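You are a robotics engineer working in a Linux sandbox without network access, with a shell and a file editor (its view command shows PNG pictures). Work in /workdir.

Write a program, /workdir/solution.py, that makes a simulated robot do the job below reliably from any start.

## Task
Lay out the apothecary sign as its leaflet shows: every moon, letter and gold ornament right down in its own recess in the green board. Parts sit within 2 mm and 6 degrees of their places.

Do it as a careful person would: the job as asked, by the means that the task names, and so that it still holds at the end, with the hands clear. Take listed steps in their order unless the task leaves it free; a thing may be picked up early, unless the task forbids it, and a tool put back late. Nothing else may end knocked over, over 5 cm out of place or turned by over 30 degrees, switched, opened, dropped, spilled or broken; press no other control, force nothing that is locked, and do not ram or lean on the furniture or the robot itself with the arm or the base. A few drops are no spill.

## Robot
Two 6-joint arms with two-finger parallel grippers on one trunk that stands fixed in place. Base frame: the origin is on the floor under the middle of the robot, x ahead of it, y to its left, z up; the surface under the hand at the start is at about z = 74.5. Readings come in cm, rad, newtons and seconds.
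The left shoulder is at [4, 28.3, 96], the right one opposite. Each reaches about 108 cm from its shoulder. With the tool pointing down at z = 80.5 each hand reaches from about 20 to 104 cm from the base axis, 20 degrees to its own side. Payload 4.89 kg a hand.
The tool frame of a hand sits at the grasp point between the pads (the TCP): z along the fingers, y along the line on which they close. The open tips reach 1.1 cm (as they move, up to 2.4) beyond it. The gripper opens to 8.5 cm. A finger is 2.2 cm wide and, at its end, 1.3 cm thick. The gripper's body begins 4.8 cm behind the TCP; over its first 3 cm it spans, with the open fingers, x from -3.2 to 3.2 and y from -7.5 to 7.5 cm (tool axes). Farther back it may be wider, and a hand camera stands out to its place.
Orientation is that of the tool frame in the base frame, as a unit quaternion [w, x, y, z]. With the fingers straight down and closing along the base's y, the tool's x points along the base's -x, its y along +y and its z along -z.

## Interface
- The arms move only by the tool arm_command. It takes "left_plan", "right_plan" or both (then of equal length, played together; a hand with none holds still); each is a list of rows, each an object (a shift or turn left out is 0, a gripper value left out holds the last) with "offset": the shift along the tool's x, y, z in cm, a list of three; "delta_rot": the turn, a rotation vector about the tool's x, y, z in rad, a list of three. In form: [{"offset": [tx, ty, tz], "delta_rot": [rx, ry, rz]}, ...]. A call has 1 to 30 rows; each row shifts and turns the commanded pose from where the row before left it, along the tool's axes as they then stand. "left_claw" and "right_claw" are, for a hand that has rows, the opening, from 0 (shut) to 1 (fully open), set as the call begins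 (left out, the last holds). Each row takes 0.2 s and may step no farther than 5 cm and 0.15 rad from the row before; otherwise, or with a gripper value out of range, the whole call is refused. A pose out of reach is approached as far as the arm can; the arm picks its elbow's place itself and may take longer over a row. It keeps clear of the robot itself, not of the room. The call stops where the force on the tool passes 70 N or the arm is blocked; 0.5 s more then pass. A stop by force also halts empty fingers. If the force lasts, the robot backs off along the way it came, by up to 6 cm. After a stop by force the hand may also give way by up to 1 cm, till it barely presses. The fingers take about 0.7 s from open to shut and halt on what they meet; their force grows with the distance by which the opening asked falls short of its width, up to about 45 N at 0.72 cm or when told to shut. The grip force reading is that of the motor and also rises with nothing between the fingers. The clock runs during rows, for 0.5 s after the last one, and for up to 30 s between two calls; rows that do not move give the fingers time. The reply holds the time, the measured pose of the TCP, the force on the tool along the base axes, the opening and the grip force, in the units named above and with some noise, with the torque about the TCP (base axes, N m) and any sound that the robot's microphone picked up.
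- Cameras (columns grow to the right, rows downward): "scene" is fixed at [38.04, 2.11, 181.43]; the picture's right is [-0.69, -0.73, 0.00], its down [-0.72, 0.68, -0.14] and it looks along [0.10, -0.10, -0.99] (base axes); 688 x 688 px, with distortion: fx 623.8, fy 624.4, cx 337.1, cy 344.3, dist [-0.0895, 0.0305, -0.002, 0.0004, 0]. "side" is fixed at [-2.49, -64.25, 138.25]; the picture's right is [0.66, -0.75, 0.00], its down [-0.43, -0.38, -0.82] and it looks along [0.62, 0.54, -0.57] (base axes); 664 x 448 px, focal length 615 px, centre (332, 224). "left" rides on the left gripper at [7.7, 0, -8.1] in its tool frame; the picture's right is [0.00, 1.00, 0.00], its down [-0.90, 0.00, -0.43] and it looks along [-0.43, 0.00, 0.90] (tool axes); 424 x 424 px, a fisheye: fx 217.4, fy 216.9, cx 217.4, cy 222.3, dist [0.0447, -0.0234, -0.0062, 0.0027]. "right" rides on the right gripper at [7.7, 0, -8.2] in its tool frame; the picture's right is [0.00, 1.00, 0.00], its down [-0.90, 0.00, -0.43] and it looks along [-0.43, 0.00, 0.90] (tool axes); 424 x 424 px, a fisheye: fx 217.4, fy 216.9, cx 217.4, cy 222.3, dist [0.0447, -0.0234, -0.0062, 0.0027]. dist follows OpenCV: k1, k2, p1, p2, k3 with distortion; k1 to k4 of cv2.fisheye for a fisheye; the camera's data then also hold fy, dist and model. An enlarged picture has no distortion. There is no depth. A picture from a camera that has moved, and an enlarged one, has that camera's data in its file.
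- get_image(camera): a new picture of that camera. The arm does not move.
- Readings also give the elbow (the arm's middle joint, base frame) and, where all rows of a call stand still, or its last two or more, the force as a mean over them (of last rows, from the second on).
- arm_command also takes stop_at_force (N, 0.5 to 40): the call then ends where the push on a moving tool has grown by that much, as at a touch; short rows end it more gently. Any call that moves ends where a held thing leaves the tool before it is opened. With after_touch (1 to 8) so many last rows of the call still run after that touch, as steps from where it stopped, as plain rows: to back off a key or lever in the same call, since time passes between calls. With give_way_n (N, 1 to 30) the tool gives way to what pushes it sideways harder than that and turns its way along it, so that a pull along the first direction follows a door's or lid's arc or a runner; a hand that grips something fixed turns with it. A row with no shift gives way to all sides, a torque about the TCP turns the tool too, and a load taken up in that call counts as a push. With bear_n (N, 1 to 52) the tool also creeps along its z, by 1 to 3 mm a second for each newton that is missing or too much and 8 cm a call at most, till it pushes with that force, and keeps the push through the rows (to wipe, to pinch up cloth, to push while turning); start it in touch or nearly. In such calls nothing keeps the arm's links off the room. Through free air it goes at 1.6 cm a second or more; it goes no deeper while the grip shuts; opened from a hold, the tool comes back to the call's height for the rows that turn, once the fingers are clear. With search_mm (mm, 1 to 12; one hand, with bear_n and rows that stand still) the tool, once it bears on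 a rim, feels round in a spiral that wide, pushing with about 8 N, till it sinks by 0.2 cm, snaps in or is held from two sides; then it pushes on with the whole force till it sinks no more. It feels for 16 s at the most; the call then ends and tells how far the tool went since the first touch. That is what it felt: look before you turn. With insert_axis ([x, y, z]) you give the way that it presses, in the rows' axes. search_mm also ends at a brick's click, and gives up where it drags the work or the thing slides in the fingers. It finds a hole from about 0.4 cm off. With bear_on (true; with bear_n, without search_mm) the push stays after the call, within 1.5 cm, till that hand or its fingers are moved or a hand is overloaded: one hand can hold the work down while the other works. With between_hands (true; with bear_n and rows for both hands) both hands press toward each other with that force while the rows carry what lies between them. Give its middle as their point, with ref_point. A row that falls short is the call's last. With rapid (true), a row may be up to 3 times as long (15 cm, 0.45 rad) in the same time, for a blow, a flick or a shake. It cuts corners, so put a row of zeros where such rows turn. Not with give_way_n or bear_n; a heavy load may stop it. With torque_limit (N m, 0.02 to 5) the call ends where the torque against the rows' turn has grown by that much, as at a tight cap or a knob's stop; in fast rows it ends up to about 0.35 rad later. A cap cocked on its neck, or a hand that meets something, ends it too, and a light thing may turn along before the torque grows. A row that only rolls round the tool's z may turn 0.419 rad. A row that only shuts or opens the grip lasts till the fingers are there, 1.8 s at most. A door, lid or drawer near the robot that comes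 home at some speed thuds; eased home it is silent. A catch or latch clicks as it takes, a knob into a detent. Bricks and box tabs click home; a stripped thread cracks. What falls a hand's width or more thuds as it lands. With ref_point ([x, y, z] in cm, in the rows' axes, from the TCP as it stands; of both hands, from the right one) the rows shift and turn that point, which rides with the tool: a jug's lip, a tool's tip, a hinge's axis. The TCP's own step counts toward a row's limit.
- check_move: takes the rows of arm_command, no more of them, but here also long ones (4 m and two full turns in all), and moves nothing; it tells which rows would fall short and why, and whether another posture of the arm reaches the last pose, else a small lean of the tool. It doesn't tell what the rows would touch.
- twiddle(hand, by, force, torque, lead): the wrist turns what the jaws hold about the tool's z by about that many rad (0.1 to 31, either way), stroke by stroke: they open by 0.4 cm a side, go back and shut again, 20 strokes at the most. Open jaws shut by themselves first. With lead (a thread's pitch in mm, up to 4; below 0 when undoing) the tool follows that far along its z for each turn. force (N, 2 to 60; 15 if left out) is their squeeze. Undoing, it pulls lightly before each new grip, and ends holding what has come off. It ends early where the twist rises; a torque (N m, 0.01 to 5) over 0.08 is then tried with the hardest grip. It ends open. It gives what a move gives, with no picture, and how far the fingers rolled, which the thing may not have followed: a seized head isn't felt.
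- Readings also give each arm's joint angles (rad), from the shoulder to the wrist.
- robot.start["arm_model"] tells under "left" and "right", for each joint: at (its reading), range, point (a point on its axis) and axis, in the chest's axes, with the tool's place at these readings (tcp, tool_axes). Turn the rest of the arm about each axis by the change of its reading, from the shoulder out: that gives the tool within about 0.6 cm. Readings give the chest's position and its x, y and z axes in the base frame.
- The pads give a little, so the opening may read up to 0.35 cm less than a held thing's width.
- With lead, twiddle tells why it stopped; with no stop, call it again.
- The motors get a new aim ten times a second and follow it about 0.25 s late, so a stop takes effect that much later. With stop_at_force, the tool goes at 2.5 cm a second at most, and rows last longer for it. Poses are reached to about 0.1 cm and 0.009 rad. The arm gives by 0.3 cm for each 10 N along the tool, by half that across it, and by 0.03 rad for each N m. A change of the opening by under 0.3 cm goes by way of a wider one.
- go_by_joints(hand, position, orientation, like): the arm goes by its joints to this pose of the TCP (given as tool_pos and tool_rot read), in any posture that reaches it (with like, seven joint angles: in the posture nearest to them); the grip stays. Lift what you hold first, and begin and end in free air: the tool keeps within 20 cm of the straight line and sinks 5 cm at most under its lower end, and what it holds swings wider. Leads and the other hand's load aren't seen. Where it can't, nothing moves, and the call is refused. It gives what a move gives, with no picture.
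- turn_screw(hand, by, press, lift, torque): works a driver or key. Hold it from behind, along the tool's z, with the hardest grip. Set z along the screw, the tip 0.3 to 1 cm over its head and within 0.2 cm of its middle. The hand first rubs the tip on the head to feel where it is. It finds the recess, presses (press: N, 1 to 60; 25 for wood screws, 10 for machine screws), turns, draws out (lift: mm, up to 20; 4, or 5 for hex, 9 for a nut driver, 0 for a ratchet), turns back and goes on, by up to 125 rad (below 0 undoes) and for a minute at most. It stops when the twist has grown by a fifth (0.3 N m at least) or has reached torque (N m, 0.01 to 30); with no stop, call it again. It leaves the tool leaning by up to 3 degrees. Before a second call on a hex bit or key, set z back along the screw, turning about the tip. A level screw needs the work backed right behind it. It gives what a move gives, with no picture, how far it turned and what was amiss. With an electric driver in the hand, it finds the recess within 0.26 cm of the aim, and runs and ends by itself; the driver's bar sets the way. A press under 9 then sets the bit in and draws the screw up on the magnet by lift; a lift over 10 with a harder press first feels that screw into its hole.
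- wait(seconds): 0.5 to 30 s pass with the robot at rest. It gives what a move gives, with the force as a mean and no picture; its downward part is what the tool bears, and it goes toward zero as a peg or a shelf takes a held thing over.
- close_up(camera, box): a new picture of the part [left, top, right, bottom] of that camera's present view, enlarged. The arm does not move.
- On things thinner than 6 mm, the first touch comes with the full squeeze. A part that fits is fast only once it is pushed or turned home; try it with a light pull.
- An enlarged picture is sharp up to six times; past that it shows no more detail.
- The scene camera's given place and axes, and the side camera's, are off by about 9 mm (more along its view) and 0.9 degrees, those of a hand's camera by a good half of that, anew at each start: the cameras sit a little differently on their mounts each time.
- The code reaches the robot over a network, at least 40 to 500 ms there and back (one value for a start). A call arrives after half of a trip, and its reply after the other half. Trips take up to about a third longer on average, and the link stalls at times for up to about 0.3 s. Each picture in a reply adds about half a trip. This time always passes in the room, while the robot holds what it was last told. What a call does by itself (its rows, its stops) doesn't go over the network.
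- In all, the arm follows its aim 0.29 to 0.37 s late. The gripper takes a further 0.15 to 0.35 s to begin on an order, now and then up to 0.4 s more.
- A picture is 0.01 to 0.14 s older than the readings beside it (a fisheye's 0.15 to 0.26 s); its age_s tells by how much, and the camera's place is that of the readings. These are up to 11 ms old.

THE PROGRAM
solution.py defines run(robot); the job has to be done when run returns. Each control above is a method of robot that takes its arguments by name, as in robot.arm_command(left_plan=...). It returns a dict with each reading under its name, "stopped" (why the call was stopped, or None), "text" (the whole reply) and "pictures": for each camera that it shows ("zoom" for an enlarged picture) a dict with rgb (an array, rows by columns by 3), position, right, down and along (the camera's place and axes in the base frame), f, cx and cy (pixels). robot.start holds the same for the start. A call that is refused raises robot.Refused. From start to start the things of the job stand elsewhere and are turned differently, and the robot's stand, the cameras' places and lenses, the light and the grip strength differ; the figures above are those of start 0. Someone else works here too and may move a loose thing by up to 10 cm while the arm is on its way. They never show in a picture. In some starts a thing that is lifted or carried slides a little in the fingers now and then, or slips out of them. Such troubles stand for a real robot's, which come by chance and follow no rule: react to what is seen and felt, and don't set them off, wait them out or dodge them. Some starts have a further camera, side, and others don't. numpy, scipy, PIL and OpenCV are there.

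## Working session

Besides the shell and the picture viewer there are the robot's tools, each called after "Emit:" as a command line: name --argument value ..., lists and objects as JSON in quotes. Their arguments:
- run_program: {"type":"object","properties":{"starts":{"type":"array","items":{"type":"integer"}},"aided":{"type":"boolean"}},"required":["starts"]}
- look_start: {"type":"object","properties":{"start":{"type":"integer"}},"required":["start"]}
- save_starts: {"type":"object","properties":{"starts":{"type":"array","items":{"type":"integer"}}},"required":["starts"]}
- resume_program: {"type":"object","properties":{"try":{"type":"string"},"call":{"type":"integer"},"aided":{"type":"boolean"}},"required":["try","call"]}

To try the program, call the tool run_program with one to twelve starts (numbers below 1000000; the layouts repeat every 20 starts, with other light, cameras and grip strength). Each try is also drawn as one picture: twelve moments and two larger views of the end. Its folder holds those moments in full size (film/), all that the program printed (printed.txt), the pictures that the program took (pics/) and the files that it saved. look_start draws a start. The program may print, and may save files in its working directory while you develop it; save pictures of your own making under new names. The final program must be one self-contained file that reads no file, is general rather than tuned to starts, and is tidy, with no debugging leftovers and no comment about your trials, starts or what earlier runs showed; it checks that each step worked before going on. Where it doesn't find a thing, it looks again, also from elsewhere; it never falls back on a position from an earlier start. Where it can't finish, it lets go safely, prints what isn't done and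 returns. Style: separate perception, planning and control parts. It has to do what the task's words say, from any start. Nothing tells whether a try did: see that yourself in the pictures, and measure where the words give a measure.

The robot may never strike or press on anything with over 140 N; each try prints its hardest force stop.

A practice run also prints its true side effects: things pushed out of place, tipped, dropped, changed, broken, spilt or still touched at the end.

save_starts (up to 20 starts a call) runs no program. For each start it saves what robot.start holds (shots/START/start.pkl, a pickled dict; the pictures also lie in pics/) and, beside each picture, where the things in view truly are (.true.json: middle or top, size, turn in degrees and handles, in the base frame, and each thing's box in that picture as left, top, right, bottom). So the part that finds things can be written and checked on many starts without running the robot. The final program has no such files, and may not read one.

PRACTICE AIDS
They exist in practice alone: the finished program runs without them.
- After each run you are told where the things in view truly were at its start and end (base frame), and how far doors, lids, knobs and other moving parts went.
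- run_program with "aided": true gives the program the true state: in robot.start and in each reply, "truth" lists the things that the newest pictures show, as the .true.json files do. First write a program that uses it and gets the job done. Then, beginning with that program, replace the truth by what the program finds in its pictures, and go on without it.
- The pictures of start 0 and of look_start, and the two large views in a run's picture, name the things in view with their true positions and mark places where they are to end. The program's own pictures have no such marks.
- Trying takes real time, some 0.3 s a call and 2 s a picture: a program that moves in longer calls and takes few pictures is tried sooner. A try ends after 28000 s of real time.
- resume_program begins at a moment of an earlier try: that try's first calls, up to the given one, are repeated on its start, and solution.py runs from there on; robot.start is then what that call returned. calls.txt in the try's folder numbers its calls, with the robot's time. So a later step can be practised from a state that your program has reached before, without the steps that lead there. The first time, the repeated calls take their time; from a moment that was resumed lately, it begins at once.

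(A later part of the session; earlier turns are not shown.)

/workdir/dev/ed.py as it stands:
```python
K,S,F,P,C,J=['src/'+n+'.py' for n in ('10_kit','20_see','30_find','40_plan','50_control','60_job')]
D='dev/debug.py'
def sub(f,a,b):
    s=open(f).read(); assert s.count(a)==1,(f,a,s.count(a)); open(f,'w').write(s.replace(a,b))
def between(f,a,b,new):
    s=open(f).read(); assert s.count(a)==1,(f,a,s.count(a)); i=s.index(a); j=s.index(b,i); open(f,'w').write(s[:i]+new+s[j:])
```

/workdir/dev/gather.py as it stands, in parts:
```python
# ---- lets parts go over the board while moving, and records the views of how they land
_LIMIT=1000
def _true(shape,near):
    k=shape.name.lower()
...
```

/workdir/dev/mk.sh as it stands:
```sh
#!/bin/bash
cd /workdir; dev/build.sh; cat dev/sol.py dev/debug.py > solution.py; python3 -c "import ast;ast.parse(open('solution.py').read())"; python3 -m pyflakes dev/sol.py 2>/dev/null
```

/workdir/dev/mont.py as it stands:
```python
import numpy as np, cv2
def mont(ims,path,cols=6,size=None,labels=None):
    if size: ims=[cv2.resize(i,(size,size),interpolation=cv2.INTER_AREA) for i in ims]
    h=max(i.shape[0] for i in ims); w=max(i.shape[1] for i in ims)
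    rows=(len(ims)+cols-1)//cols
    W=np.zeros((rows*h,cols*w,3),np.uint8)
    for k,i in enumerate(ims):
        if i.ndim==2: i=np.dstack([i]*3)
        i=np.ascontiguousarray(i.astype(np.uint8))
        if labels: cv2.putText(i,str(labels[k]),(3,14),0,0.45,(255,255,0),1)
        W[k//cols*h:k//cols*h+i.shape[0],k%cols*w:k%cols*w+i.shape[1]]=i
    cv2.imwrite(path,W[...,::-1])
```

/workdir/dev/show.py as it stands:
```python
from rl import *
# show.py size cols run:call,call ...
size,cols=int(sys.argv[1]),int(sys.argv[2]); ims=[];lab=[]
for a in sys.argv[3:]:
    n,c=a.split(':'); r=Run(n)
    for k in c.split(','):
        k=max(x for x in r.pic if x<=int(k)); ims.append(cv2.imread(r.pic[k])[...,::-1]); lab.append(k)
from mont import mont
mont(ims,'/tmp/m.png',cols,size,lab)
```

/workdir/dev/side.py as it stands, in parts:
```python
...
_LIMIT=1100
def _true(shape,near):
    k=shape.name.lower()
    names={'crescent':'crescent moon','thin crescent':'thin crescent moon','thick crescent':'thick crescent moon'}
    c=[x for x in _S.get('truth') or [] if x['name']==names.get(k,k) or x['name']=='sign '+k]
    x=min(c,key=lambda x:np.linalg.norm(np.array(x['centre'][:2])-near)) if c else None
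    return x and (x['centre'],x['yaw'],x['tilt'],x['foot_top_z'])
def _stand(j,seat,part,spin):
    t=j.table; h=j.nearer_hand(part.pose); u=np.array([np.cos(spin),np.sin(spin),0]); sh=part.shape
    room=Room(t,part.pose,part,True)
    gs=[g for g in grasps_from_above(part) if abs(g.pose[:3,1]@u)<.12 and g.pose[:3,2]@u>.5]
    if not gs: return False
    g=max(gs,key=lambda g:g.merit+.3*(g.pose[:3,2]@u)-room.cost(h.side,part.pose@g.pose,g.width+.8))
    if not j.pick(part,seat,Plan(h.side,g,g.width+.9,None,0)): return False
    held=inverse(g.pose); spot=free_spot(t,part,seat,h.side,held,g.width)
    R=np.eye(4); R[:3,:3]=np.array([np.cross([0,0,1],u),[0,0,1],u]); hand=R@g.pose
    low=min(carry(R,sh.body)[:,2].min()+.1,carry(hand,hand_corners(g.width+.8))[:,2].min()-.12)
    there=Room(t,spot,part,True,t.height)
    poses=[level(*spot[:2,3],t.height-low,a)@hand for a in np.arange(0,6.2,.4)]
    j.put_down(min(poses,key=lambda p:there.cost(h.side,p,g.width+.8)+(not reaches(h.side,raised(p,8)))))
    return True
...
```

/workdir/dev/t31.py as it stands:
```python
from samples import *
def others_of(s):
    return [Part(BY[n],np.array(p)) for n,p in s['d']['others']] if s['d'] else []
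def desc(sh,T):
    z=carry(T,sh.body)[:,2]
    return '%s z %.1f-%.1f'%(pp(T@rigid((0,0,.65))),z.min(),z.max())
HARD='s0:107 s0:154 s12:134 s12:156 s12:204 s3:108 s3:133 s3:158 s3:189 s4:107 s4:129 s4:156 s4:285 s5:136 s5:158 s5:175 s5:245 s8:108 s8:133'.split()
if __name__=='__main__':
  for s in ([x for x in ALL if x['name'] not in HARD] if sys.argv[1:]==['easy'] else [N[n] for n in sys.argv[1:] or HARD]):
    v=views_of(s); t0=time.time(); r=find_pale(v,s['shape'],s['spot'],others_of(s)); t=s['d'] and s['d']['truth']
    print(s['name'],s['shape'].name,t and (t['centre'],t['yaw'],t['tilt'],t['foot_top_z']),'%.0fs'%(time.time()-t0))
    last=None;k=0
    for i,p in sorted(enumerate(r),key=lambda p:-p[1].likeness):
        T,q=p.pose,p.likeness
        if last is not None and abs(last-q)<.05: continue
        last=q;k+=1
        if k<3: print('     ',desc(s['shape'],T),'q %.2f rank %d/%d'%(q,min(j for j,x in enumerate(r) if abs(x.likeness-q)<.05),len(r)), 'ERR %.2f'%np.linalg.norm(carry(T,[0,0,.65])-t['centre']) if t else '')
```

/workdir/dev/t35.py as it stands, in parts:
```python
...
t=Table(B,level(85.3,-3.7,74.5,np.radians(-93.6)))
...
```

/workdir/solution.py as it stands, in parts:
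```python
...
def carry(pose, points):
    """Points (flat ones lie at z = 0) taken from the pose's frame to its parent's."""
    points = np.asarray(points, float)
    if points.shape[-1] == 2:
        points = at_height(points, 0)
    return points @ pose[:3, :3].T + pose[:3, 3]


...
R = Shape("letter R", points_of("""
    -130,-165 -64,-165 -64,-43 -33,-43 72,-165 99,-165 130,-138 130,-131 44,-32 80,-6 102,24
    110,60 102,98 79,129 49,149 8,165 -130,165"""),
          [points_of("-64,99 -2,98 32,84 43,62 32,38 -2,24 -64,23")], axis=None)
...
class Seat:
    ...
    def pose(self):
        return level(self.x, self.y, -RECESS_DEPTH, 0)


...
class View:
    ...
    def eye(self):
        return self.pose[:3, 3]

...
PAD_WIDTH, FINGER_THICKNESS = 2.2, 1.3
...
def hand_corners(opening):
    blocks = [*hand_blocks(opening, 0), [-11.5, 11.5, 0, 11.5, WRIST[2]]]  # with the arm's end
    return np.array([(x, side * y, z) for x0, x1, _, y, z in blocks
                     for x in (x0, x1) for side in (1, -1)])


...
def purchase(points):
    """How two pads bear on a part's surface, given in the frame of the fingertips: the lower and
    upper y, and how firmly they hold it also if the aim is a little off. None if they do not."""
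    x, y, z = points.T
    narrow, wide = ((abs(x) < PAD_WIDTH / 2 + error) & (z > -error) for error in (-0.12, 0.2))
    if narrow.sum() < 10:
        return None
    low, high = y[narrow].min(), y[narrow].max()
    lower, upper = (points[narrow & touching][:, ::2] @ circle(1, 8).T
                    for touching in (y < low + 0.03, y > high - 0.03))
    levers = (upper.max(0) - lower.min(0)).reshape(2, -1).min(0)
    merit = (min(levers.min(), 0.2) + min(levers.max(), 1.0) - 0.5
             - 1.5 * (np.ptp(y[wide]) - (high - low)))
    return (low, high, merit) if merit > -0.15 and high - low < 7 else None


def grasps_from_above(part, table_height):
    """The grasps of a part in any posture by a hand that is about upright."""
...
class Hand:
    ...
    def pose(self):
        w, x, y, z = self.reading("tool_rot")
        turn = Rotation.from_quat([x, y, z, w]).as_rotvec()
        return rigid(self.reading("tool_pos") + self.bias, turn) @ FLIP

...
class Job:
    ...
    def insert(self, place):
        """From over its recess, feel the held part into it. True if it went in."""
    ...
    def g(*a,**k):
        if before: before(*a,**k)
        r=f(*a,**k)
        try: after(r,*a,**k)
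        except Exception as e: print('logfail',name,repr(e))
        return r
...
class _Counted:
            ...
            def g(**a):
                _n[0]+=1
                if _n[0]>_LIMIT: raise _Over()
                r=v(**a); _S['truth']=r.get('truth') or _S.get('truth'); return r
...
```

```bash
cd /workdir && python3 - <<'E'
import sys; sys.path.insert(0,'dev')
from ed import *
sub(P,'''    narrow, wide = ((abs(x) < PAD_WIDTH / 2 + error) & (z > -error) for error in (-0.12, 0.2))
''','''    narrow, wide = ((abs(x) < PAD_WIDTH / 2 + error) & (z > -error / 2) for error in (-0.12, 0.2))
''')
f='dev/side.py'
sub(f,'''    gs=[g for g in grasps_from_above(part) if abs(g.pose[:3,1]@u)<.12 and g.pose[:3,2]@u>.5]
''','''    R=np.eye(4); R[:3,:3]=np.array([np.cross([0,0,1],u),[0,0,1],u])
    def drop(g): return carry(R,sh.body)[:,2].min()-carry(R@g.pose,hand_corners(g.width+.8))[:,2].min()+.12
    gs=[g for g in grasps_from_above(part,t.height) if abs(g.pose[:3,1]@u)<.2 and g.pose[:3,2]@u>.5 and drop(g)<.4]
''')
sub(f,"g.merit+.3*(g.pose[:3,2]@u)-","g.merit-2*max(drop(g),0)-")
sub(f,"def _true(","_LIMIT=1000\ndef _true(")
E
dev/mk.sh; timeout 500 python3 dev/t35.py 'thin crescent' crescent | grep -- -90;  sed "s/CASES/[(3,0,''),(3,180,''),(3,180,''),(4,180,''),(4,180,''),(4,0,'p'),(5,0,'p'),(5,180,''),(0,180,'p'),(0,180,''),(1,0,''),(2,0,''),(7,90,''),(12,0,''),(14,90,''),(14,0,''),(15,120,'')]/" dev/side.py >> solution.py
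```

```text
thin crescent -90 w2.8/m-0.2/p3/o21/d-0.1 w3.6/m0.4/p1/o23/d0.2 w3.6/m0.3/p1/o22/d0.0 w2.7/m-0.2/p5/o20/d-0.1 w3.4/m0.0/p3/o21/d0.0 w3.6/m0.4/p0/o22/d0.2 w3.5/m0.1/p1/o20/d0.0 w3.6/m0.3/p1/o22/d0.1 w2.8/m-0.2/p2/o19/d-0.1 w3.6/m0.4/p1/o22/d0.1
crescent -90 w3.6/m0.1/p4/o29/d-0.1 w3.5/m0.2/p2/o28/d-0.1 w4.1/m-0.2/p2/o34/d0.1 w3.9/m0.2/p3/o29/d0.1 w4.0/m0.4/p0/o28/d0.1 w3.6/m0.1/p7/o30/d-0.1 w4.1/m0.6/p1/o32/d0.1 w3.9/m0.2/p3/o30/d-0.1 w4.1/m0.5/p0/o30/d0.0 w3.9/m0.2/p2/o29/d-0.0
```

Emit:
run_program --starts '[3,12]' --aided true

```text
start 3: the program ran to its end; ended at 839 s after 295 calls; force stops 0; side effects: none; picture: runs/027_start3/film.png
truly, at the start (base frame, cm): recessed sign board middle [56.2, -2.5, 75.2], turned -90.0 degrees; full moon middle [45.3, 34.6, 75.1], turned 51.0 degrees; gibbous moon middle [44.9, -34.6, 75.1], turned -17.0 degrees; half moon middle [50.4, -41.9, 75.1], turned 11.0 degrees; thick crescent moon middle [37.5, 18.6, 75.1], turned -51.0 degrees; crescent moon middle [58.5, -25.2, 75.1], turned -171.0 degrees; thin crescent moon middle [52.1, 30.2, 75.1], turned -38.0 degrees; sign letter a middle [71.1, 34.4, 75.1], turned -124.0 degrees; sign letter f middle [54.4, 20.5, 75.1], turned -51.0 degrees; sign letter a middle [44.2, -42.9, 75.1], turned -102.0 degrees; sign letter e middle [57.2, 35.5, 75.1], turned 104.0 degrees; sign letter r middle [44.2, 20.4, 75.1], turned -173.0 degrees; sign letter i middle [59.9, -42.3, 75.1], turned 131.0 degrees; sign letter e middle [52.9, -31.3, 75.1], turned -109.0 degrees; sign letter s middle [46.4, -28.2, 75.1], turned -142.0 degrees; gold scroll middle [62.8, -32.0, 75.2], turned 90.0 degrees
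truly, at the end (base frame, cm): recessed sign board middle [56.2, -2.5, 75.2], turned -90.0 degrees; full moon middle [56.9, 27.9, 75.1], turned 120.0 degrees; gibbous moon middle [46.6, -34.7, 75.1], turned 144.0 degrees; half moon middle [50.4, -41.9, 75.1], turned 11.0 degrees; thick crescent moon middle [73.0, 21.0, 75.2], turned -156.0 degrees; crescent moon middle [59.7, -24.1, 75.1], turned -162.0 degrees; thin crescent moon middle [51.0, 31.5, 75.1], turned 1.0 degrees; sign letter a middle [71.1, 34.4, 75.1], turned -124.0 degrees; sign letter f middle [45.2, 26.8, 75.1], turned 86.0 degrees; sign letter a middle [44.2, -42.9, 75.1], turned -102.0 degrees; sign letter e middle [57.2, 35.5, 75.1], turned 104.0 degrees; sign letter r middle [44.2, 20.4, 75.1], turned -173.0 degrees; sign letter i middle [59.9, -42.3, 75.1], turned 131.0 degrees; sign letter e middle [52.9, -31.3, 75.1], turned -109.0 degrees; sign letter s middle [46.4, -28.2, 75.1], turned -142.0 degrees; gold scroll middle [62.8, -32.0, 75.2], turned 90.0 degrees
s.
Not done: the letter E is not in its recess.
Not done: the letter F is not in its recess.
Not done: the letter A is not in its recess.
Not done: the gold crest is not in its recess.
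Not done: the left gold scroll is not in its recess.
Not done: the right gold scroll is not in its recess.
cpu 152
...................................................................................................
...................................................................................................
...................................................................................................
...................................................................................................
...................................................................................................
...................................................................................................
...................................................................................................
...................................................................................................
...................................................................................................
...................................................................................................
...................................................................................................
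...................................................................................................
...................................................................................................
...................................................................................................
...................................................................................................
...................................................................................................
...................................................................................................
...................................................................................................
...................................................................................................
...................................................................................................
...................................................................................................
...................................................................................................

start 12: the program ran to its end; ended at 840 s after 315 calls; force stops 0; side effects: none; picture: runs/027_start12/film.png
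truly, at the start (base frame, cm): recessed sign board middle [66.2, 7.5, 75.2], turned -90.0 degrees; full moon middle [50.6, 48.1, 75.1], turned 114.0 degrees; gibbous moon middle [62.3, -25.6, 75.1], turned -38.0 degrees; half moon middle [53.2, -23.5, 75.1], turned -160.0 degrees; thick crescent moon middle [52.5, 30.8, 75.1], turned -179.0 degrees; crescent moon middle [59.4, -18.2, 75.1], turned -157.0 degrees; thin crescent moon middle [60.5, 34.8, 75.1], turned -93.0 degrees; sign letter a middle [65.8, 43.7, 75.1], turned 180.0 degrees; sign letter f middle [61.4, 29.5, 75.1], turned -90.0 degrees; sign letter a middle [52.7, -30.5, 75.1], turned -174.0 degrees; sign letter e middle [56.4, 42.2, 75.1], turned -80.0 degrees; sign letter r middle [53.5, 36.7, 75.1], turned -164.0 degrees; sign letter i middle [78.7, -23.9, 75.1], turned -18.0 degrees; sign letter e middle [65.8, -19.3, 75.1], turned -16.0 degrees; sign letter s middle [53.2, -13.9, 75.1], turned 94.0 degrees; gold scroll middle [78.7, -16.7, 75.2], turned -77.0 degrees
truly, at the end (base frame, cm): recessed sign board middle [66.2, 7.5, 75.2], turned -90.0 degrees; full moon middle [75.6, 26.0, 75.1], turned 57.0 degrees; gibbous moon middle [59.0, -16.9, 75.1], turned -179.0 degrees; half moon middle [53.2, -23.5, 75.1], turned -160.0 degrees; thick crescent moon middle [78.1, 35.3, 75.2], turned 53.0 degrees; crescent moon middle [56.0, -23.5, 75.1], turned -136.0 degrees; thin crescent moon middle [61.1, 35.5, 75.1], turned -74.0 degrees; sign letter a middle [65.8, 43.7, 75.1], turned 180.0 degrees; sign letter f middle [71.7, 37.9, 75.1], turned 57.0 degrees; sign letter a middle [52.7, -30.5, 75.1], turned -174.0 degrees; sign letter e middle [56.4, 42.2, 75.1], turned -80.0 degrees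; sign letter r middle [53.5, 36.7, 75.1], turned -164.0 degrees; sign letter i middle [78.7, -23.9, 75.1], turned -18.0 degrees; sign letter e middle [65.8, -19.3, 75.1], turned -16.0 degrees; sign letter s middle [53.2, -13.9, 75.1], turned 94.0 degrees; gold scroll middle [78.7, -16.7, 75.2], turned -77.0 degrees
s.
Not done: the letter E is not in its recess.
Not done: the letter F is not in its recess.
Not done: the letter A is not in its recess.
Not done: the gold crest is not in its recess.
Not done: the left gold scroll is not in its recess.
Not done: the right gold scroll is not in its recess.
cpu 186
...................................................................................................
...................................................................................................
...................................................................................................
...................................................................................................
...................................................................................................
...................................................................................................
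...................................................................................................
...................................................................................................
...................................................................................................
...................................................................................................
...................................................................................................
...................................................................................................
...................................................................................................
...................................................................................................
...................................................................................................
...................................................................................................
...................................................................................................
...................................................................................................
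...................................................................................................
...................................................................................................
...................................................................................................
...................................................................................................
```

```bash
cd /workdir; for s in 3 12; do echo == $s; grep 'STOOD\|STAND\|SKIP\|GONE\|PLAN\|AFTER\|FAILED\|free_spot\|DRAG\|TOUCH\|MISSED\|STOP\|LOST\|Error' runs/027_start$s/printed.txt | grep -v 'MEASURE\|m-\?0.[0-9]* s0.00\|free_spot.*t40' | cut -c1-170 ; done
```

```text
== 3
[52]   PICK FAILED w 4.54
[52] NO STAND thin crescent
[54] NO STAND thin crescent
[56] NO STAND thin crescent
[59] NO STAND crescent
[62] NO STAND crescent
[86] STOOD crescent 0 p True (56.64 -27.08 75.18 y-153.7 t88.2) ([57.0, -26.6, 75.3], 138.0, 90, [74.5, 76.1])
[86] PLAN crescent (56.64 -27.08 75.18 y-153.7 t88.2) right g(2.55 -2.17 0.65 y70.7 t90.0) w1.30 o2.80 m-0.86 s-5.40 ASIDE
[90]   free_spot (58.24 -22.99 77.86 y-86.6 t44.8)
[99] AFTER 1 crescent True (59.74 -24.17 74.51 y-161.9 t0.0) ([59.7, -24.1, 75.1], -162.0, 180, [74.5, 75.8])
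[124] STOOD thick crescent 0 p True (44.19 28.13 75.39 y26.5 t88.1) ([44.1, 27.5, 75.5], 3.0, 90, [74.3, 76.6])
[124] PLAN thick crescent (44.19 28.13 75.39 y26.5 t88.1) left g(2.93 0.23 0.65 y-85.5 t90.0) w1.30 o2.90 m-0.19 s-4.62 ASIDE
[128]   free_spot (71.60 20.20 77.86 y-66.5 t44.8)
[135] AFTER 1 thick crescent True (73.08 21.00 74.51 y-156.1 t0.0) ([73.0, 21.0, 75.2], -156.0, 180, [74.5, 75.8])
[137] NO STAND thick crescent
[140] NO STAND half moon
[142] NO STAND half moon
[167] STOOD gibbous moon 0  True (45.79 -34.73 76.04 y-0.5 t86.6) ([45.5, -35.3, 76.1], -5.0, 92, [74.1, 78.2])
[167] PLAN gibbous moon (45.79 -34.73 76.04 y-0.5 t86.6) right g(2.76 0.57 0.65 y-78.1 t90.0) w1.30 o2.90 m0.70 s-3.74 ASIDE
[171]   free_spot (45.92 -33.97 78.00 y-136.0 t48.1)
[178] AFTER 1 gibbous moon True (46.66 -34.71 74.51 y144.4 t0.0) ([46.6, -34.7, 75.1], 144.0, 0, [74.5, 75.8])
[191]   MOVE MISSED (45.31 37.21 84.51 y-91.8 t0.0) (42.69 28.08 84.50 y7.2 t35.7)
[192]   MOVE MISSED (38.77 34.68 84.51 y-46.0 t0.0) (42.69 28.09 84.50 y7.3 t35.7)
[201] STOOD full moon 0  True (43.85 27.23 76.67 y-39.3 t88.0) ([44.2, 27.8, 76.7], 139.0, 90, [73.6, 79.8])
[201] PLAN full moon (43.85 27.23 76.67 y-39.3 t88.0) left g(-1.25 -1.05 0.71 y40.0 t88.0) w4.40 o6.00 m0.68 s-3.74 ASIDE
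[205]   free_spot (56.43 28.03 77.78 y-11.1 t44.8)
[212] AFTER 1 full moon True (57.03 27.92 74.51 y-0.4 t0.0) ([56.9, 27.9, 75.1], 120.0, 180, [74.5, 75.8])
[214] NO STAND letter A
[239] STOOD letter F 0  True (54.84 19.44 75.73 y136.6 t90.3) ([54.7, 20.1, 75.7], 0.0, 90, [74.5, 77.0])
[239] PLAN letter F (54.84 19.44 75.73 y136.6 t90.3) left g(2.05 0.66 0.64 y180.0 t90.3) w1.98 o3.58 m0.70 s-3.90 ASIDE
[243]   free_spot (44.46 28.45 76.65 y89.9 t64.1)
[252] AFTER 1 letter F True (45.34 26.79 74.51 y85.6 t0.0) ([45.2, 26.8, 75.1], 86.0, 0, [74.5, 75.8])
[254] NO STAND gold crest
[277] STOOD gold crest 0  True (64.43 21.79 76.73 y69.9 t90.1) None
[277] PLAN gold crest (64.43 21.79 76.73 y69.9 t90.1) left g(3.00 -3.13 0.60 y48.2 t90.0) w1.20 o2.80 m0.70 s-3.98 ASIDE
[281]   free_spot (66.79 21.86 78.54 y133.2 t57.7)
[291] AFTER 1 gold crest True (63.97 20.13 74.51 y92.4 t0.0) None
[294] NO STAND left gold scroll
== 12
[52]   PICK FAILED w 4.51
[52] NO STAND thin crescent
[54] NO STAND thin crescent
[56] NO STAND thin crescent
[59] NO STAND crescent
[61] NO STAND crescent
[69]   PICK FAILED w 5.04
[69] NO STAND crescent
[94] STOOD thick crescent 0 p True (50.53 30.01 75.36 y142.0 t87.9) ([51.2, 30.2, 75.5], 115.0, 90, [74.3, 76.6])
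[94] PLAN thick crescent (50.53 30.01 75.36 y142.0 t87.9) left g(2.94 0.21 0.65 y94.1 t90.0) w1.30 o2.90 m-0.19 s-4.70 ASIDE
[98]   free_spot (78.28 34.52 77.84 y-114.1 t41.6)
[124] AFTER 1 thick crescent False (79.87 33.62 75.35 y-150.4 t86.2) ([80.5, 33.3, 75.5], -112.0, 90, [74.3, 76.6])
[124] PLAN thick crescent (79.87 33.62 75.35 y-150.4 t86.2) left g(2.93 -0.24 0.65 y-94.9 t90.0) w1.30 o2.90 m-0.19 s-5.21 ASIDE
[128]   free_spot (78.20 35.01 77.84 y52.8 t44.8)
[130]   STOP stopped in row 9 (left hand): the held thing left the tool; th w 0.36 (78.37 34.97 82.79 y52.8 t44.8)
[134]   LOST
[136] AFTER 2 thick crescent True (78.01 35.40 74.49 y52.7 t0.0) ([78.1, 35.3, 75.2], 53.0, 180, [74.5, 75.8])
[138] NO STAND thick crescent
[141] NO STAND half moon
[143] NO STAND half moon
[167] STOOD gibbous moon 0  True (57.58 -19.70 76.02 y-66.8 t88.3) ([58.0, -19.3, 76.1], -42.0, 90, [74.3, 78.0])
[167] PLAN gibbous moon (57.58 -19.70 76.02 y-66.8 t88.3) right g(2.83 -0.18 0.65 y86.2 t90.0) w1.30 o2.90 m0.70 s-3.90 ASIDE
[171]   free_spot (57.91 -17.22 77.98 y94.5 t48.1)
[178] AFTER 1 gibbous moon True (58.92 -16.90 74.49 y-179.2 t0.0) ([59.0, -16.9, 75.1], -179.0, 0, [74.5, 75.8])
[204] STOOD full moon 0  True (50.11 47.13 76.63 y-134.0 t88.5) ([50.7, 46.7, 76.7], 46.0, 90, [73.9, 79.5])
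[204] PLAN full moon (50.11 47.13 76.63 y-134.0 t88.5) left g(0.86 -1.45 0.65 y-149.3 t90.0) w1.30 o2.90 m0.70 s-3.78 ASIDE
[208]   free_spot (76.06 25.35 77.84 y36.7 t44.8)
[215] AFTER 1 full moon True (75.54 26.00 74.49 y-0.5 t0.0) ([75.6, 26.0, 75.1], 57.0, 0, [74.5, 75.8])
[217] NO STAND letter A
[242] STOOD letter F 0  False (57.08 29.46 74.49 y-113.6 t0.0) ([56.7, 29.9, 75.7], 46.0, 90, [74.5, 77.0])
[275] PLAN letter F (57.12 29.53 75.69 y112.3 t90.2) left g(2.08 0.66 0.64 y180.0 t90.2) w1.98 o3.58 m0.70 s-3.86 ASIDE
[279]   free_spot (71.75 39.55 76.73 y59.9 t60.9)
[287] AFTER 1 letter F True (71.64 37.92 74.49 y57.1 t0.0) ([71.7, 37.9, 75.1], 57.0, 0, [74.5, 75.8])
[289] NO STAND gold crest
[311] STOOD gold crest 0  True (88.72 35.96 74.51 y33.3 t1.1) None
[314] NO STAND left gold scroll
```

```bash
cd /workdir; grep -B3 'PICK FAILED' runs/027_start*/printed.txt | grep 'PLAN\|FAILED\|GRIP' | cut -c1-170; echo; grep -v 'GRIP z\|  lower\|^\.\.\.\|CAM ' runs/027_start12/printed.txt | awk -F'[][]' '$2>=230 && $2<=275' | cut -c1-220; echo;  grep -v 'GRIP z\|  lower\|^\.\.\.\|CAM ' runs/025_start17/printed.txt | awk -F'[][]' '$2>=486 && $2<=540' | cut -c1-220; cat dev/t33.py dev/t30.py dev/samples.py | head -70
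```

```text
runs/027_start12/printed.txt-[45] PLAN thin crescent (60.43 34.86 74.49 y-92.7 t0.0) left g(1.76 -0.00 2.76 y180.0 t40.1) w3.61 o4.51 m-0.04 s0.00 ASIDE
runs/027_start12/printed.txt:[52]   PICK FAILED w 4.51
runs/027_start12/printed.txt-[63] PLAN crescent (59.28 -18.18 74.49 y-156.8 t0.0) right g(1.74 0.00 2.72 y180.0 t40.1) w4.08 o4.98 m-0.01 s0.00 ASIDE
runs/027_start12/printed.txt:[69]   PICK FAILED w 5.04
runs/027_start3/printed.txt-[45] PLAN thin crescent (52.18 30.19 74.51 y-38.2 t0.0) left g(1.44 -0.00 3.01 y180.0 t40.1) w3.61 o4.51 m-0.08 s0.00 ASIDE
runs/027_start3/printed.txt:[52]   PICK FAILED w 4.54

[242]   tumbled letter F 6 [57.08 29.46 75.79] (57.07 29.41 75.72 y-45.2 t89.2) 0.43 (57.07 29.41 75.72 y-45.1 t89.2) 0.43 (57.08 29.43 75.72 y-53.5 t89.1) 0.42
[242]   pale (57.11 29.51 75.69 y-143.8 t90.1) 0.57 (57.11 29.51 75.69 y-142.9 t90.1) 0.57
[242]   EXAMINE False left letter F [57.08 29.46 74.49] (57.08 29.46 74.49 y-113.6 t0.0)
[242] STOOD letter F 0  False (57.08 29.46 74.49 y-113.6 t0.0) ([56.7, 29.9, 75.7], 46.0, 90, [74.5, 77.0])
[249]   changes [56.8 30.0]
[262]   tumbled letter F 6 [56.18 41.9  75.79] (56.39 42.26 74.47 y-80.2 t0.6) 0.77 (56.39 42.26 74.47 y-80.2 t0.7) 0.77 (56.39 42.26 74.47 y-80.2 t0.6) 0.77
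[262]   pale (56.39 42.24 75.73 y-80.1 t179.5) 0.68 (56.39 42.24 75.73 y-80.1 t179.5) 0.68
[262]   EXAMINE False left letter F [56.18 41.9  75.89] (57.08 29.46 74.49 y-113.6 t0.0)
[275]   tumbled letter F 6 [56.79 30.03 75.79] (57.06 29.43 75.73 y-28.3 t89.7) 0.41 (57.06 29.43 75.73 y-28.1 t89.7) 0.41 (57.06 29.43 75.70 y-50.7 t88.4) 0.40
[275]   pale (57.12 29.53 75.69 y112.3 t90.2) 0.58 (57.12 29.53 75.69 y111.9 t90.2) 0.58
[275]   EXAMINE True left letter F [56.79 30.03 75.89] (57.12 29.53 75.69 y112.3 t90.2)
[275] PLAN letter F (57.12 29.53 75.69 y112.3 t90.2) left g(2.08 0.66 0.64 y180.0 t90.2) w1.98 o3.58 m0.70 s-3.86 ASIDE

[486]   PUT DOWN
[498]   tumbled letter F 6 [64.12 32.59 75.81] (63.52 31.01 75.80 y157.2 t93.3) 0.44 (63.52 31.01 75.80 y157.2 t93.3) 0.44 (63.55 30.99 75.76 y151.4 t92.6) 0.44
[498]   pale (63.59 30.99 73.93 y-19.6 t94.8) 0.51 (62.41 31.73 75.52 y-115.4 t86.8) 0.50
[498]   EXAMINE False left letter F [64.12 32.59 74.51] (64.12 32.59 74.51 y-75.8 t0.0)
[498] STOOD letter F 0  False (64.12 32.59 74.51 y-75.8 t0.0) ([63.0, 31.2, 75.7], 70.0, 90, [74.5, 77.0])
[505]   changes [62.9 30.7] [42.3 43.5]
[517]   tumbled letter F 6 [54.97 42.36 75.81] (54.72 43.03 74.54 y-31.0 t1.5) 0.81 (55.06 41.55 74.93 y-5.4 t71.6) 0.31 (56.26 44.60 74.51 y-48.3 t85.3) 0.30
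[517]   pale (54.72 43.07 74.44 y-31.2 t0.3) 0.73 (54.72 43.08 75.73 y-30.7 t179.7) 0.71
[517]   EXAMINE False left letter F [54.97 42.36 75.91] (64.12 32.59 74.51 y-75.8 t0.0)
[529]   tumbled letter F 6 [62.92 30.66 75.81] (63.55 31.00 75.78 y161.5 t93.1) 0.47 (63.55 31.00 75.78 y161.6 t93.0) 0.47 (63.54 31.00 75.81 y172.7 t90.7) 0.45
[529]   pale (62.37 31.53 75.68 y-120.6 t82.2) 0.51 (62.30 31.46 75.80 y-112.8 t89.8) 0.50
[529]   EXAMINE False left letter F [62.92 30.66 75.91] (64.12 32.59 74.51 y-75.8 t0.0)
[537]   tumbled letter F 4 [42.27 43.47 75.81] (44.35 43.02 73.12 y-12.3 t51.2) 0.06 (43.74 42.91 75.50 y-27.3 t86.3) 0.05 (44.32 43.07 73.39 y-8.2 t59.3) 0.04
[537]   pale (42.69 44.56 73.30 y-1.6 t100.1) 0.49 (41.62 44.01 72.71 y89.9 t75.0) 0.46
[537]   EXAMINE False left letter F [42.27 43.47 75.91] (64.12 32.59 74.51 y-75.8 t0.0)
[537]   LOCATE False left letter F (64.12 32.59 74.51 y-75.8 t0.0) -> (64.12 32.59 74.51 y-75.8 t0.0)
[539] NO STAND gold crest
# recognise: positives and negatives
from samples import *
from t31 import others_of,desc,HARD
def table_of(s):
    d=s['d'] or next(x['d'] for x in ALL[ALL.index(s)-1::-1]+ALL if x['d'] and x['run'] is s['run'])
    t=Table(np.array(d['board'])); t.loose=[Part(BY[n],np.array(p)) for n,p in d['others']]; return t
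if __name__=='__main__':
  mode=sys.argv[1]
  for s in [N[n] for n in sys.argv[2:] or HARD]:
    v=views_of(s); t=table_of(s); t0=time.time(); p=Part(s['shape'],np.eye(4)); tr=s['d'] and s['d']['truth']
    r=t.recognise(p,v,s['spot'])
    print(s['name'],s['shape'].name,tr and (tr['centre'],tr['tilt'],tr['foot_top_z']),'%.0fs'%(time.time()-t0),r and '%s l %.2f'%(desc(p.shape,r[0].pose),r[0].likeness),'ERR %.2f'%np.linalg.norm(carry(r[0].pose,[0,0,.65])-tr['centre']) if tr and r else '',flush=True)
    if mode=='neg' and r:
        t.loose.append(r[0])
        for sh in (THIN,I):
            q=Part(sh,np.eye(4)); rs=t.unexplained(find_pale(v,sh,s['spot'],t.parts),q); ra=t.unexplained(find_tumbled(v,sh,s['spot']),q)
            print('     neg',sh.name,'B %.2f A %.2f'%(max([x.likeness for x in rs],default=0),max([x.likeness for x in ra],default=0)),flush=True)
from samples import *
rows=[]
for n in sys.argv[1:]:
    s=N[n]; row=[]
    for v in views_of(s):
        c=np.array(s['d']['truth']['centre']) if s['d'] else s['spot']
        p=v.project(c[None])[0]; h=int(3.2/v.pixel_size(c))
        im=cv2.getRectSubPix(np.uint8(v.lens['rgb']),(2*h,2*h),(float(p[0]),float(p[1])))
        im=cv2.resize(im,(260,260),interpolation=cv2.INTER_AREA); cv2.putText(im,n,(3,14),0,.5,(255,0,0),1); row.append(im)
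    while len(row)<6: row.append(row[0]*0)
    rows.append(np.hstack(row))
cv2.imwrite('/tmp/m.png',np.vstack(rows)[...,::-1])
# the examine samples with their truth
from rl import *
def samples(names):
    out=[]
    for name in names:
        r=Run(name); C=cams(r)
        for k,l in enumerate(r.lines):
            m=re.match(r'\[(\d+)\]   tumbled (.*?) (\d) \[(.*?)\]',l)
            if not m: continue
            n,sh,c,spot=int(m.group(1)),BY[m.group(2)],int(m.group(3)),np.array(m.group(4).split(),float)
            s=[x for x in r.lines[k:k+8] if x.startswith('[%d] SAMPLE'%n)]
            d=eval(s[0].split('SAMPLE',1)[1]) if s else None
            side='left' if spot[1]>0 else 'right'
            out.append(dict(run=r,name=name.replace('023_start','s')+':%d'%n,shape=sh,spot=spot,calls=sorted(x for x in r.pic if x<=n)[-c:],err=C[side],d=d))
    return out
def views_of(s): return [s['run'].view(x,s['err']) for x in s['calls']]
ALL=samples(['023_start%d'%i for i in (0,12,3,4,5,8)])
N={s['name']:s for s in ALL}
```

```bash
cd /workdir && python3 dev/show.py 330 4 027_start12:232,234,236,238,240,242 025_start17:488,490,492,494,496,498
```

```text
(no output)
```

View /tmp/m.png

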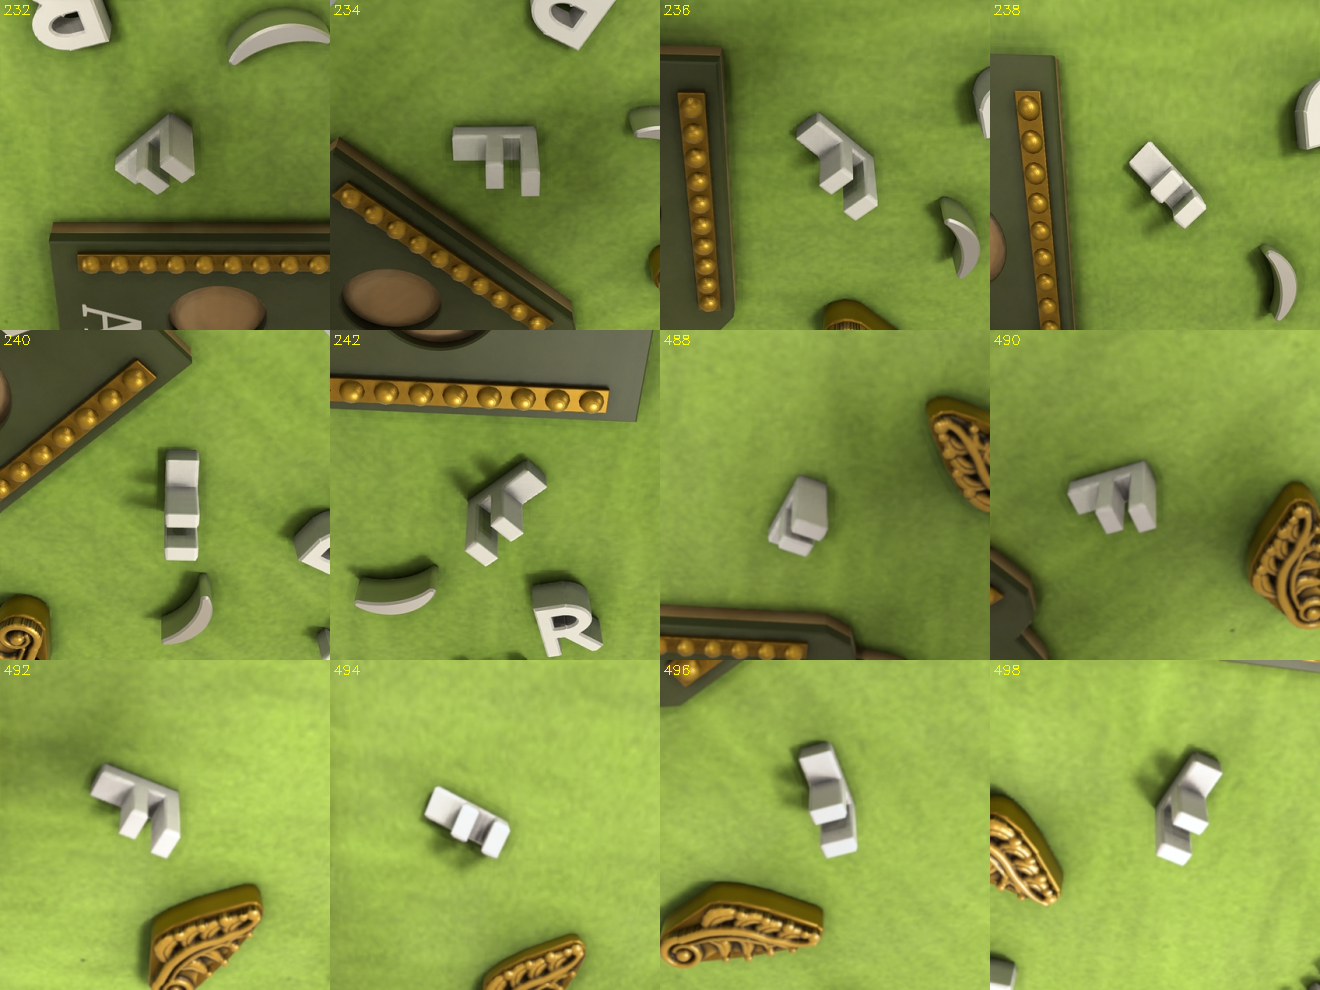

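```bash
cd /workdir && ls && wc -l src/* && cat src/10_kit.py | cut -c1-160 | head -150
```

```text
backup
dev
pics
runs
shots
solution.py
src
start0
  309 src/10_kit.py
  270 src/20_see.py
  391 src/30_find.py
  487 src/40_plan.py
  151 src/50_control.py
  483 src/60_job.py
 2091 total
"""Lay out the apothecary sign: every moon, letter and gold ornament into its own recess.

Sections: geometry, the kit, perception, planning, control and the job.
Lengths are in cm and angles in rad; a pose is a 4 x 4 matrix in the base frame.
"""
from copy import copy
from dataclasses import dataclass, field, replace
from functools import cached_property, lru_cache
from itertools import product

import cv2
import numpy as np
from scipy import fft
from scipy.ndimage import gaussian_filter1d, map_coordinates, maximum_filter
from scipy.optimize import least_squares, minimize
from scipy.spatial import cKDTree
from scipy.spatial.transform import Rotation

# ======================================================================================
# Geometry
# ======================================================================================


def rigid(shift=(0, 0, 0), turn=(0, 0, 0)):
    """The pose with this shift and this rotation vector."""
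    pose = np.eye(4)
    pose[:3, :3] = Rotation.from_rotvec(turn).as_matrix()
    pose[:3, 3] = shift
    return pose


def level(x, y, z, yaw):
    return rigid((x, y, z), (0, 0, yaw))


def raised(pose, by):
    return rigid((0, 0, by)) @ pose


def lifted_to(pose, z):
    return raised(pose, z - pose[2, 3])


def levelled(pose, z=None):
    """The pose without its tilt, and at another height if one is given."""
    return level(*pose[:2, 3], pose[2, 3] if z is None else z, yaw_of(pose))


def turn_of(pose):
    return Rotation.from_matrix(pose[:3, :3]).as_rotvec()


def yaw_of(pose):
    return float(np.arctan2(pose[1, 0], pose[0, 0]))


def tilt_of(pose):
    return float(np.arccos(np.clip(pose[2, 2], -1, 1)))


def wrap(angle):
    return (angle + np.pi) % (2 * np.pi) - np.pi


def inverse(pose):
    return np.linalg.inv(pose)


def at_height(points, z):
    return np.concatenate([points, np.full(points.shape[:-1] + (1,), float(z))], axis=-1)


def carry(pose, points):
    """Points (flat ones lie at z = 0) taken from the pose's frame to its parent's."""
    points = np.asarray(points, float)
    if points.shape[-1] == 2:
        points = at_height(points, 0)
    return points @ pose[:3, :3].T + pose[:3, 3]


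def apart(a, b):
    """The level distance between two poses."""
    return float(np.linalg.norm(a[:2, 3] - b[:2, 3]))


def circle(radius, count=16):
    angles = np.linspace(0, 2 * np.pi, count, endpoint=False)
    return radius * np.c_[np.cos(angles), np.sin(angles)]


def trace(starts, ends, step):
    """Evenly spread points on these segments, with the normals to their right."""
    sides = ends - starts
    lengths = np.linalg.norm(sides, axis=1)
    reached = np.cumsum(lengths)
    marks = np.arange(step / 2, reached[-1], step)
    index = np.searchsorted(reached, marks)
    along = sides[index] / lengths[index, None]
    points = ends[index] - along * (reached[index] - marks)[:, None]
    return points, np.c_[along[:, 1], -along[:, 0]]


def trace_loops(loops, step):
    return trace(np.concatenate(loops), np.concatenate([np.roll(p, -1, 0) for p in loops]), step)


def hull_of(points):
    return cv2.convexHull(np.float32(points))[:, 0].astype(float)


def distance_to(polygon, points):
    """The distance of flat points from a polygon, negative inside it."""
    sides = np.roll(polygon, -1, 0) - polygon
    rel = points[..., None, :] - polygon
    share = np.clip((rel * sides).sum(-1) / (sides * sides).sum(-1), 0, 1)
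    distance = np.linalg.norm(rel - share[..., None] * sides, axis=-1).min(-1)
    spans = (rel[..., 1] < 0) != (rel[..., 1] < sides[:, 1])
    left = (sides[:, 0] * rel[..., 1] > sides[:, 1] * rel[..., 0]) == (sides[:, 1] > 0)
    return np.where((spans & left).sum(-1) % 2 == 1, -distance, distance)


# ======================================================================================
# The kit. Outlines run anticlockwise and are written in tenths of a millimetre.
# A part's frame is under its middle; the board's is on its top face, with y up the sign.
# ======================================================================================

BOARD_THICKNESS = 1.1
RECESS_DEPTH = 0.5
PLAY = 0.075  # between a part and the wall of its recess
BEVEL = 0.08  # on the top edges of the parts and the rims of the recesses


def points_of(text):
    return np.array([pair.split(",") for pair in text.split()], float) / 100


def moon_outline(phase, radius=2.2, tip=0.19, scale=200):
    """A half disc joined to (phase > 0) or hollowed by a half ellipse, with rounded tips."""
    disc = circle(radius, 180)
    disc[disc[:, 0] > 0, 0] *= phase
    middle = radius + 2 * tip
    mask = np.zeros((int(2 * middle * scale),) * 2, np.uint8)
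    cv2.fillPoly(mask, [np.round((disc + middle) * scale * 16).astype(np.int32)], 1, shift=4)
    rounding = cv2.getStructuringElement(cv2.MORPH_ELLIPSE, (2 * round(tip * scale) + 1,) * 2)
    mask = cv2.morphologyEx(mask, cv2.MORPH_OPEN, rounding)
    contour = cv2.findContours(mask, cv2.RETR_EXTERNAL, cv2.CHAIN_APPROX_NONE)[0][0]
    smooth = gaussian_filter1d(contour.astype(np.float32), 5, axis=0, mode="wrap")
    outline = cv2.approxPolyDP(smooth, 1.2, True)[::-1, 0] / scale
    return outline - (outline.min(0) + outline.max(0)) / 2
```

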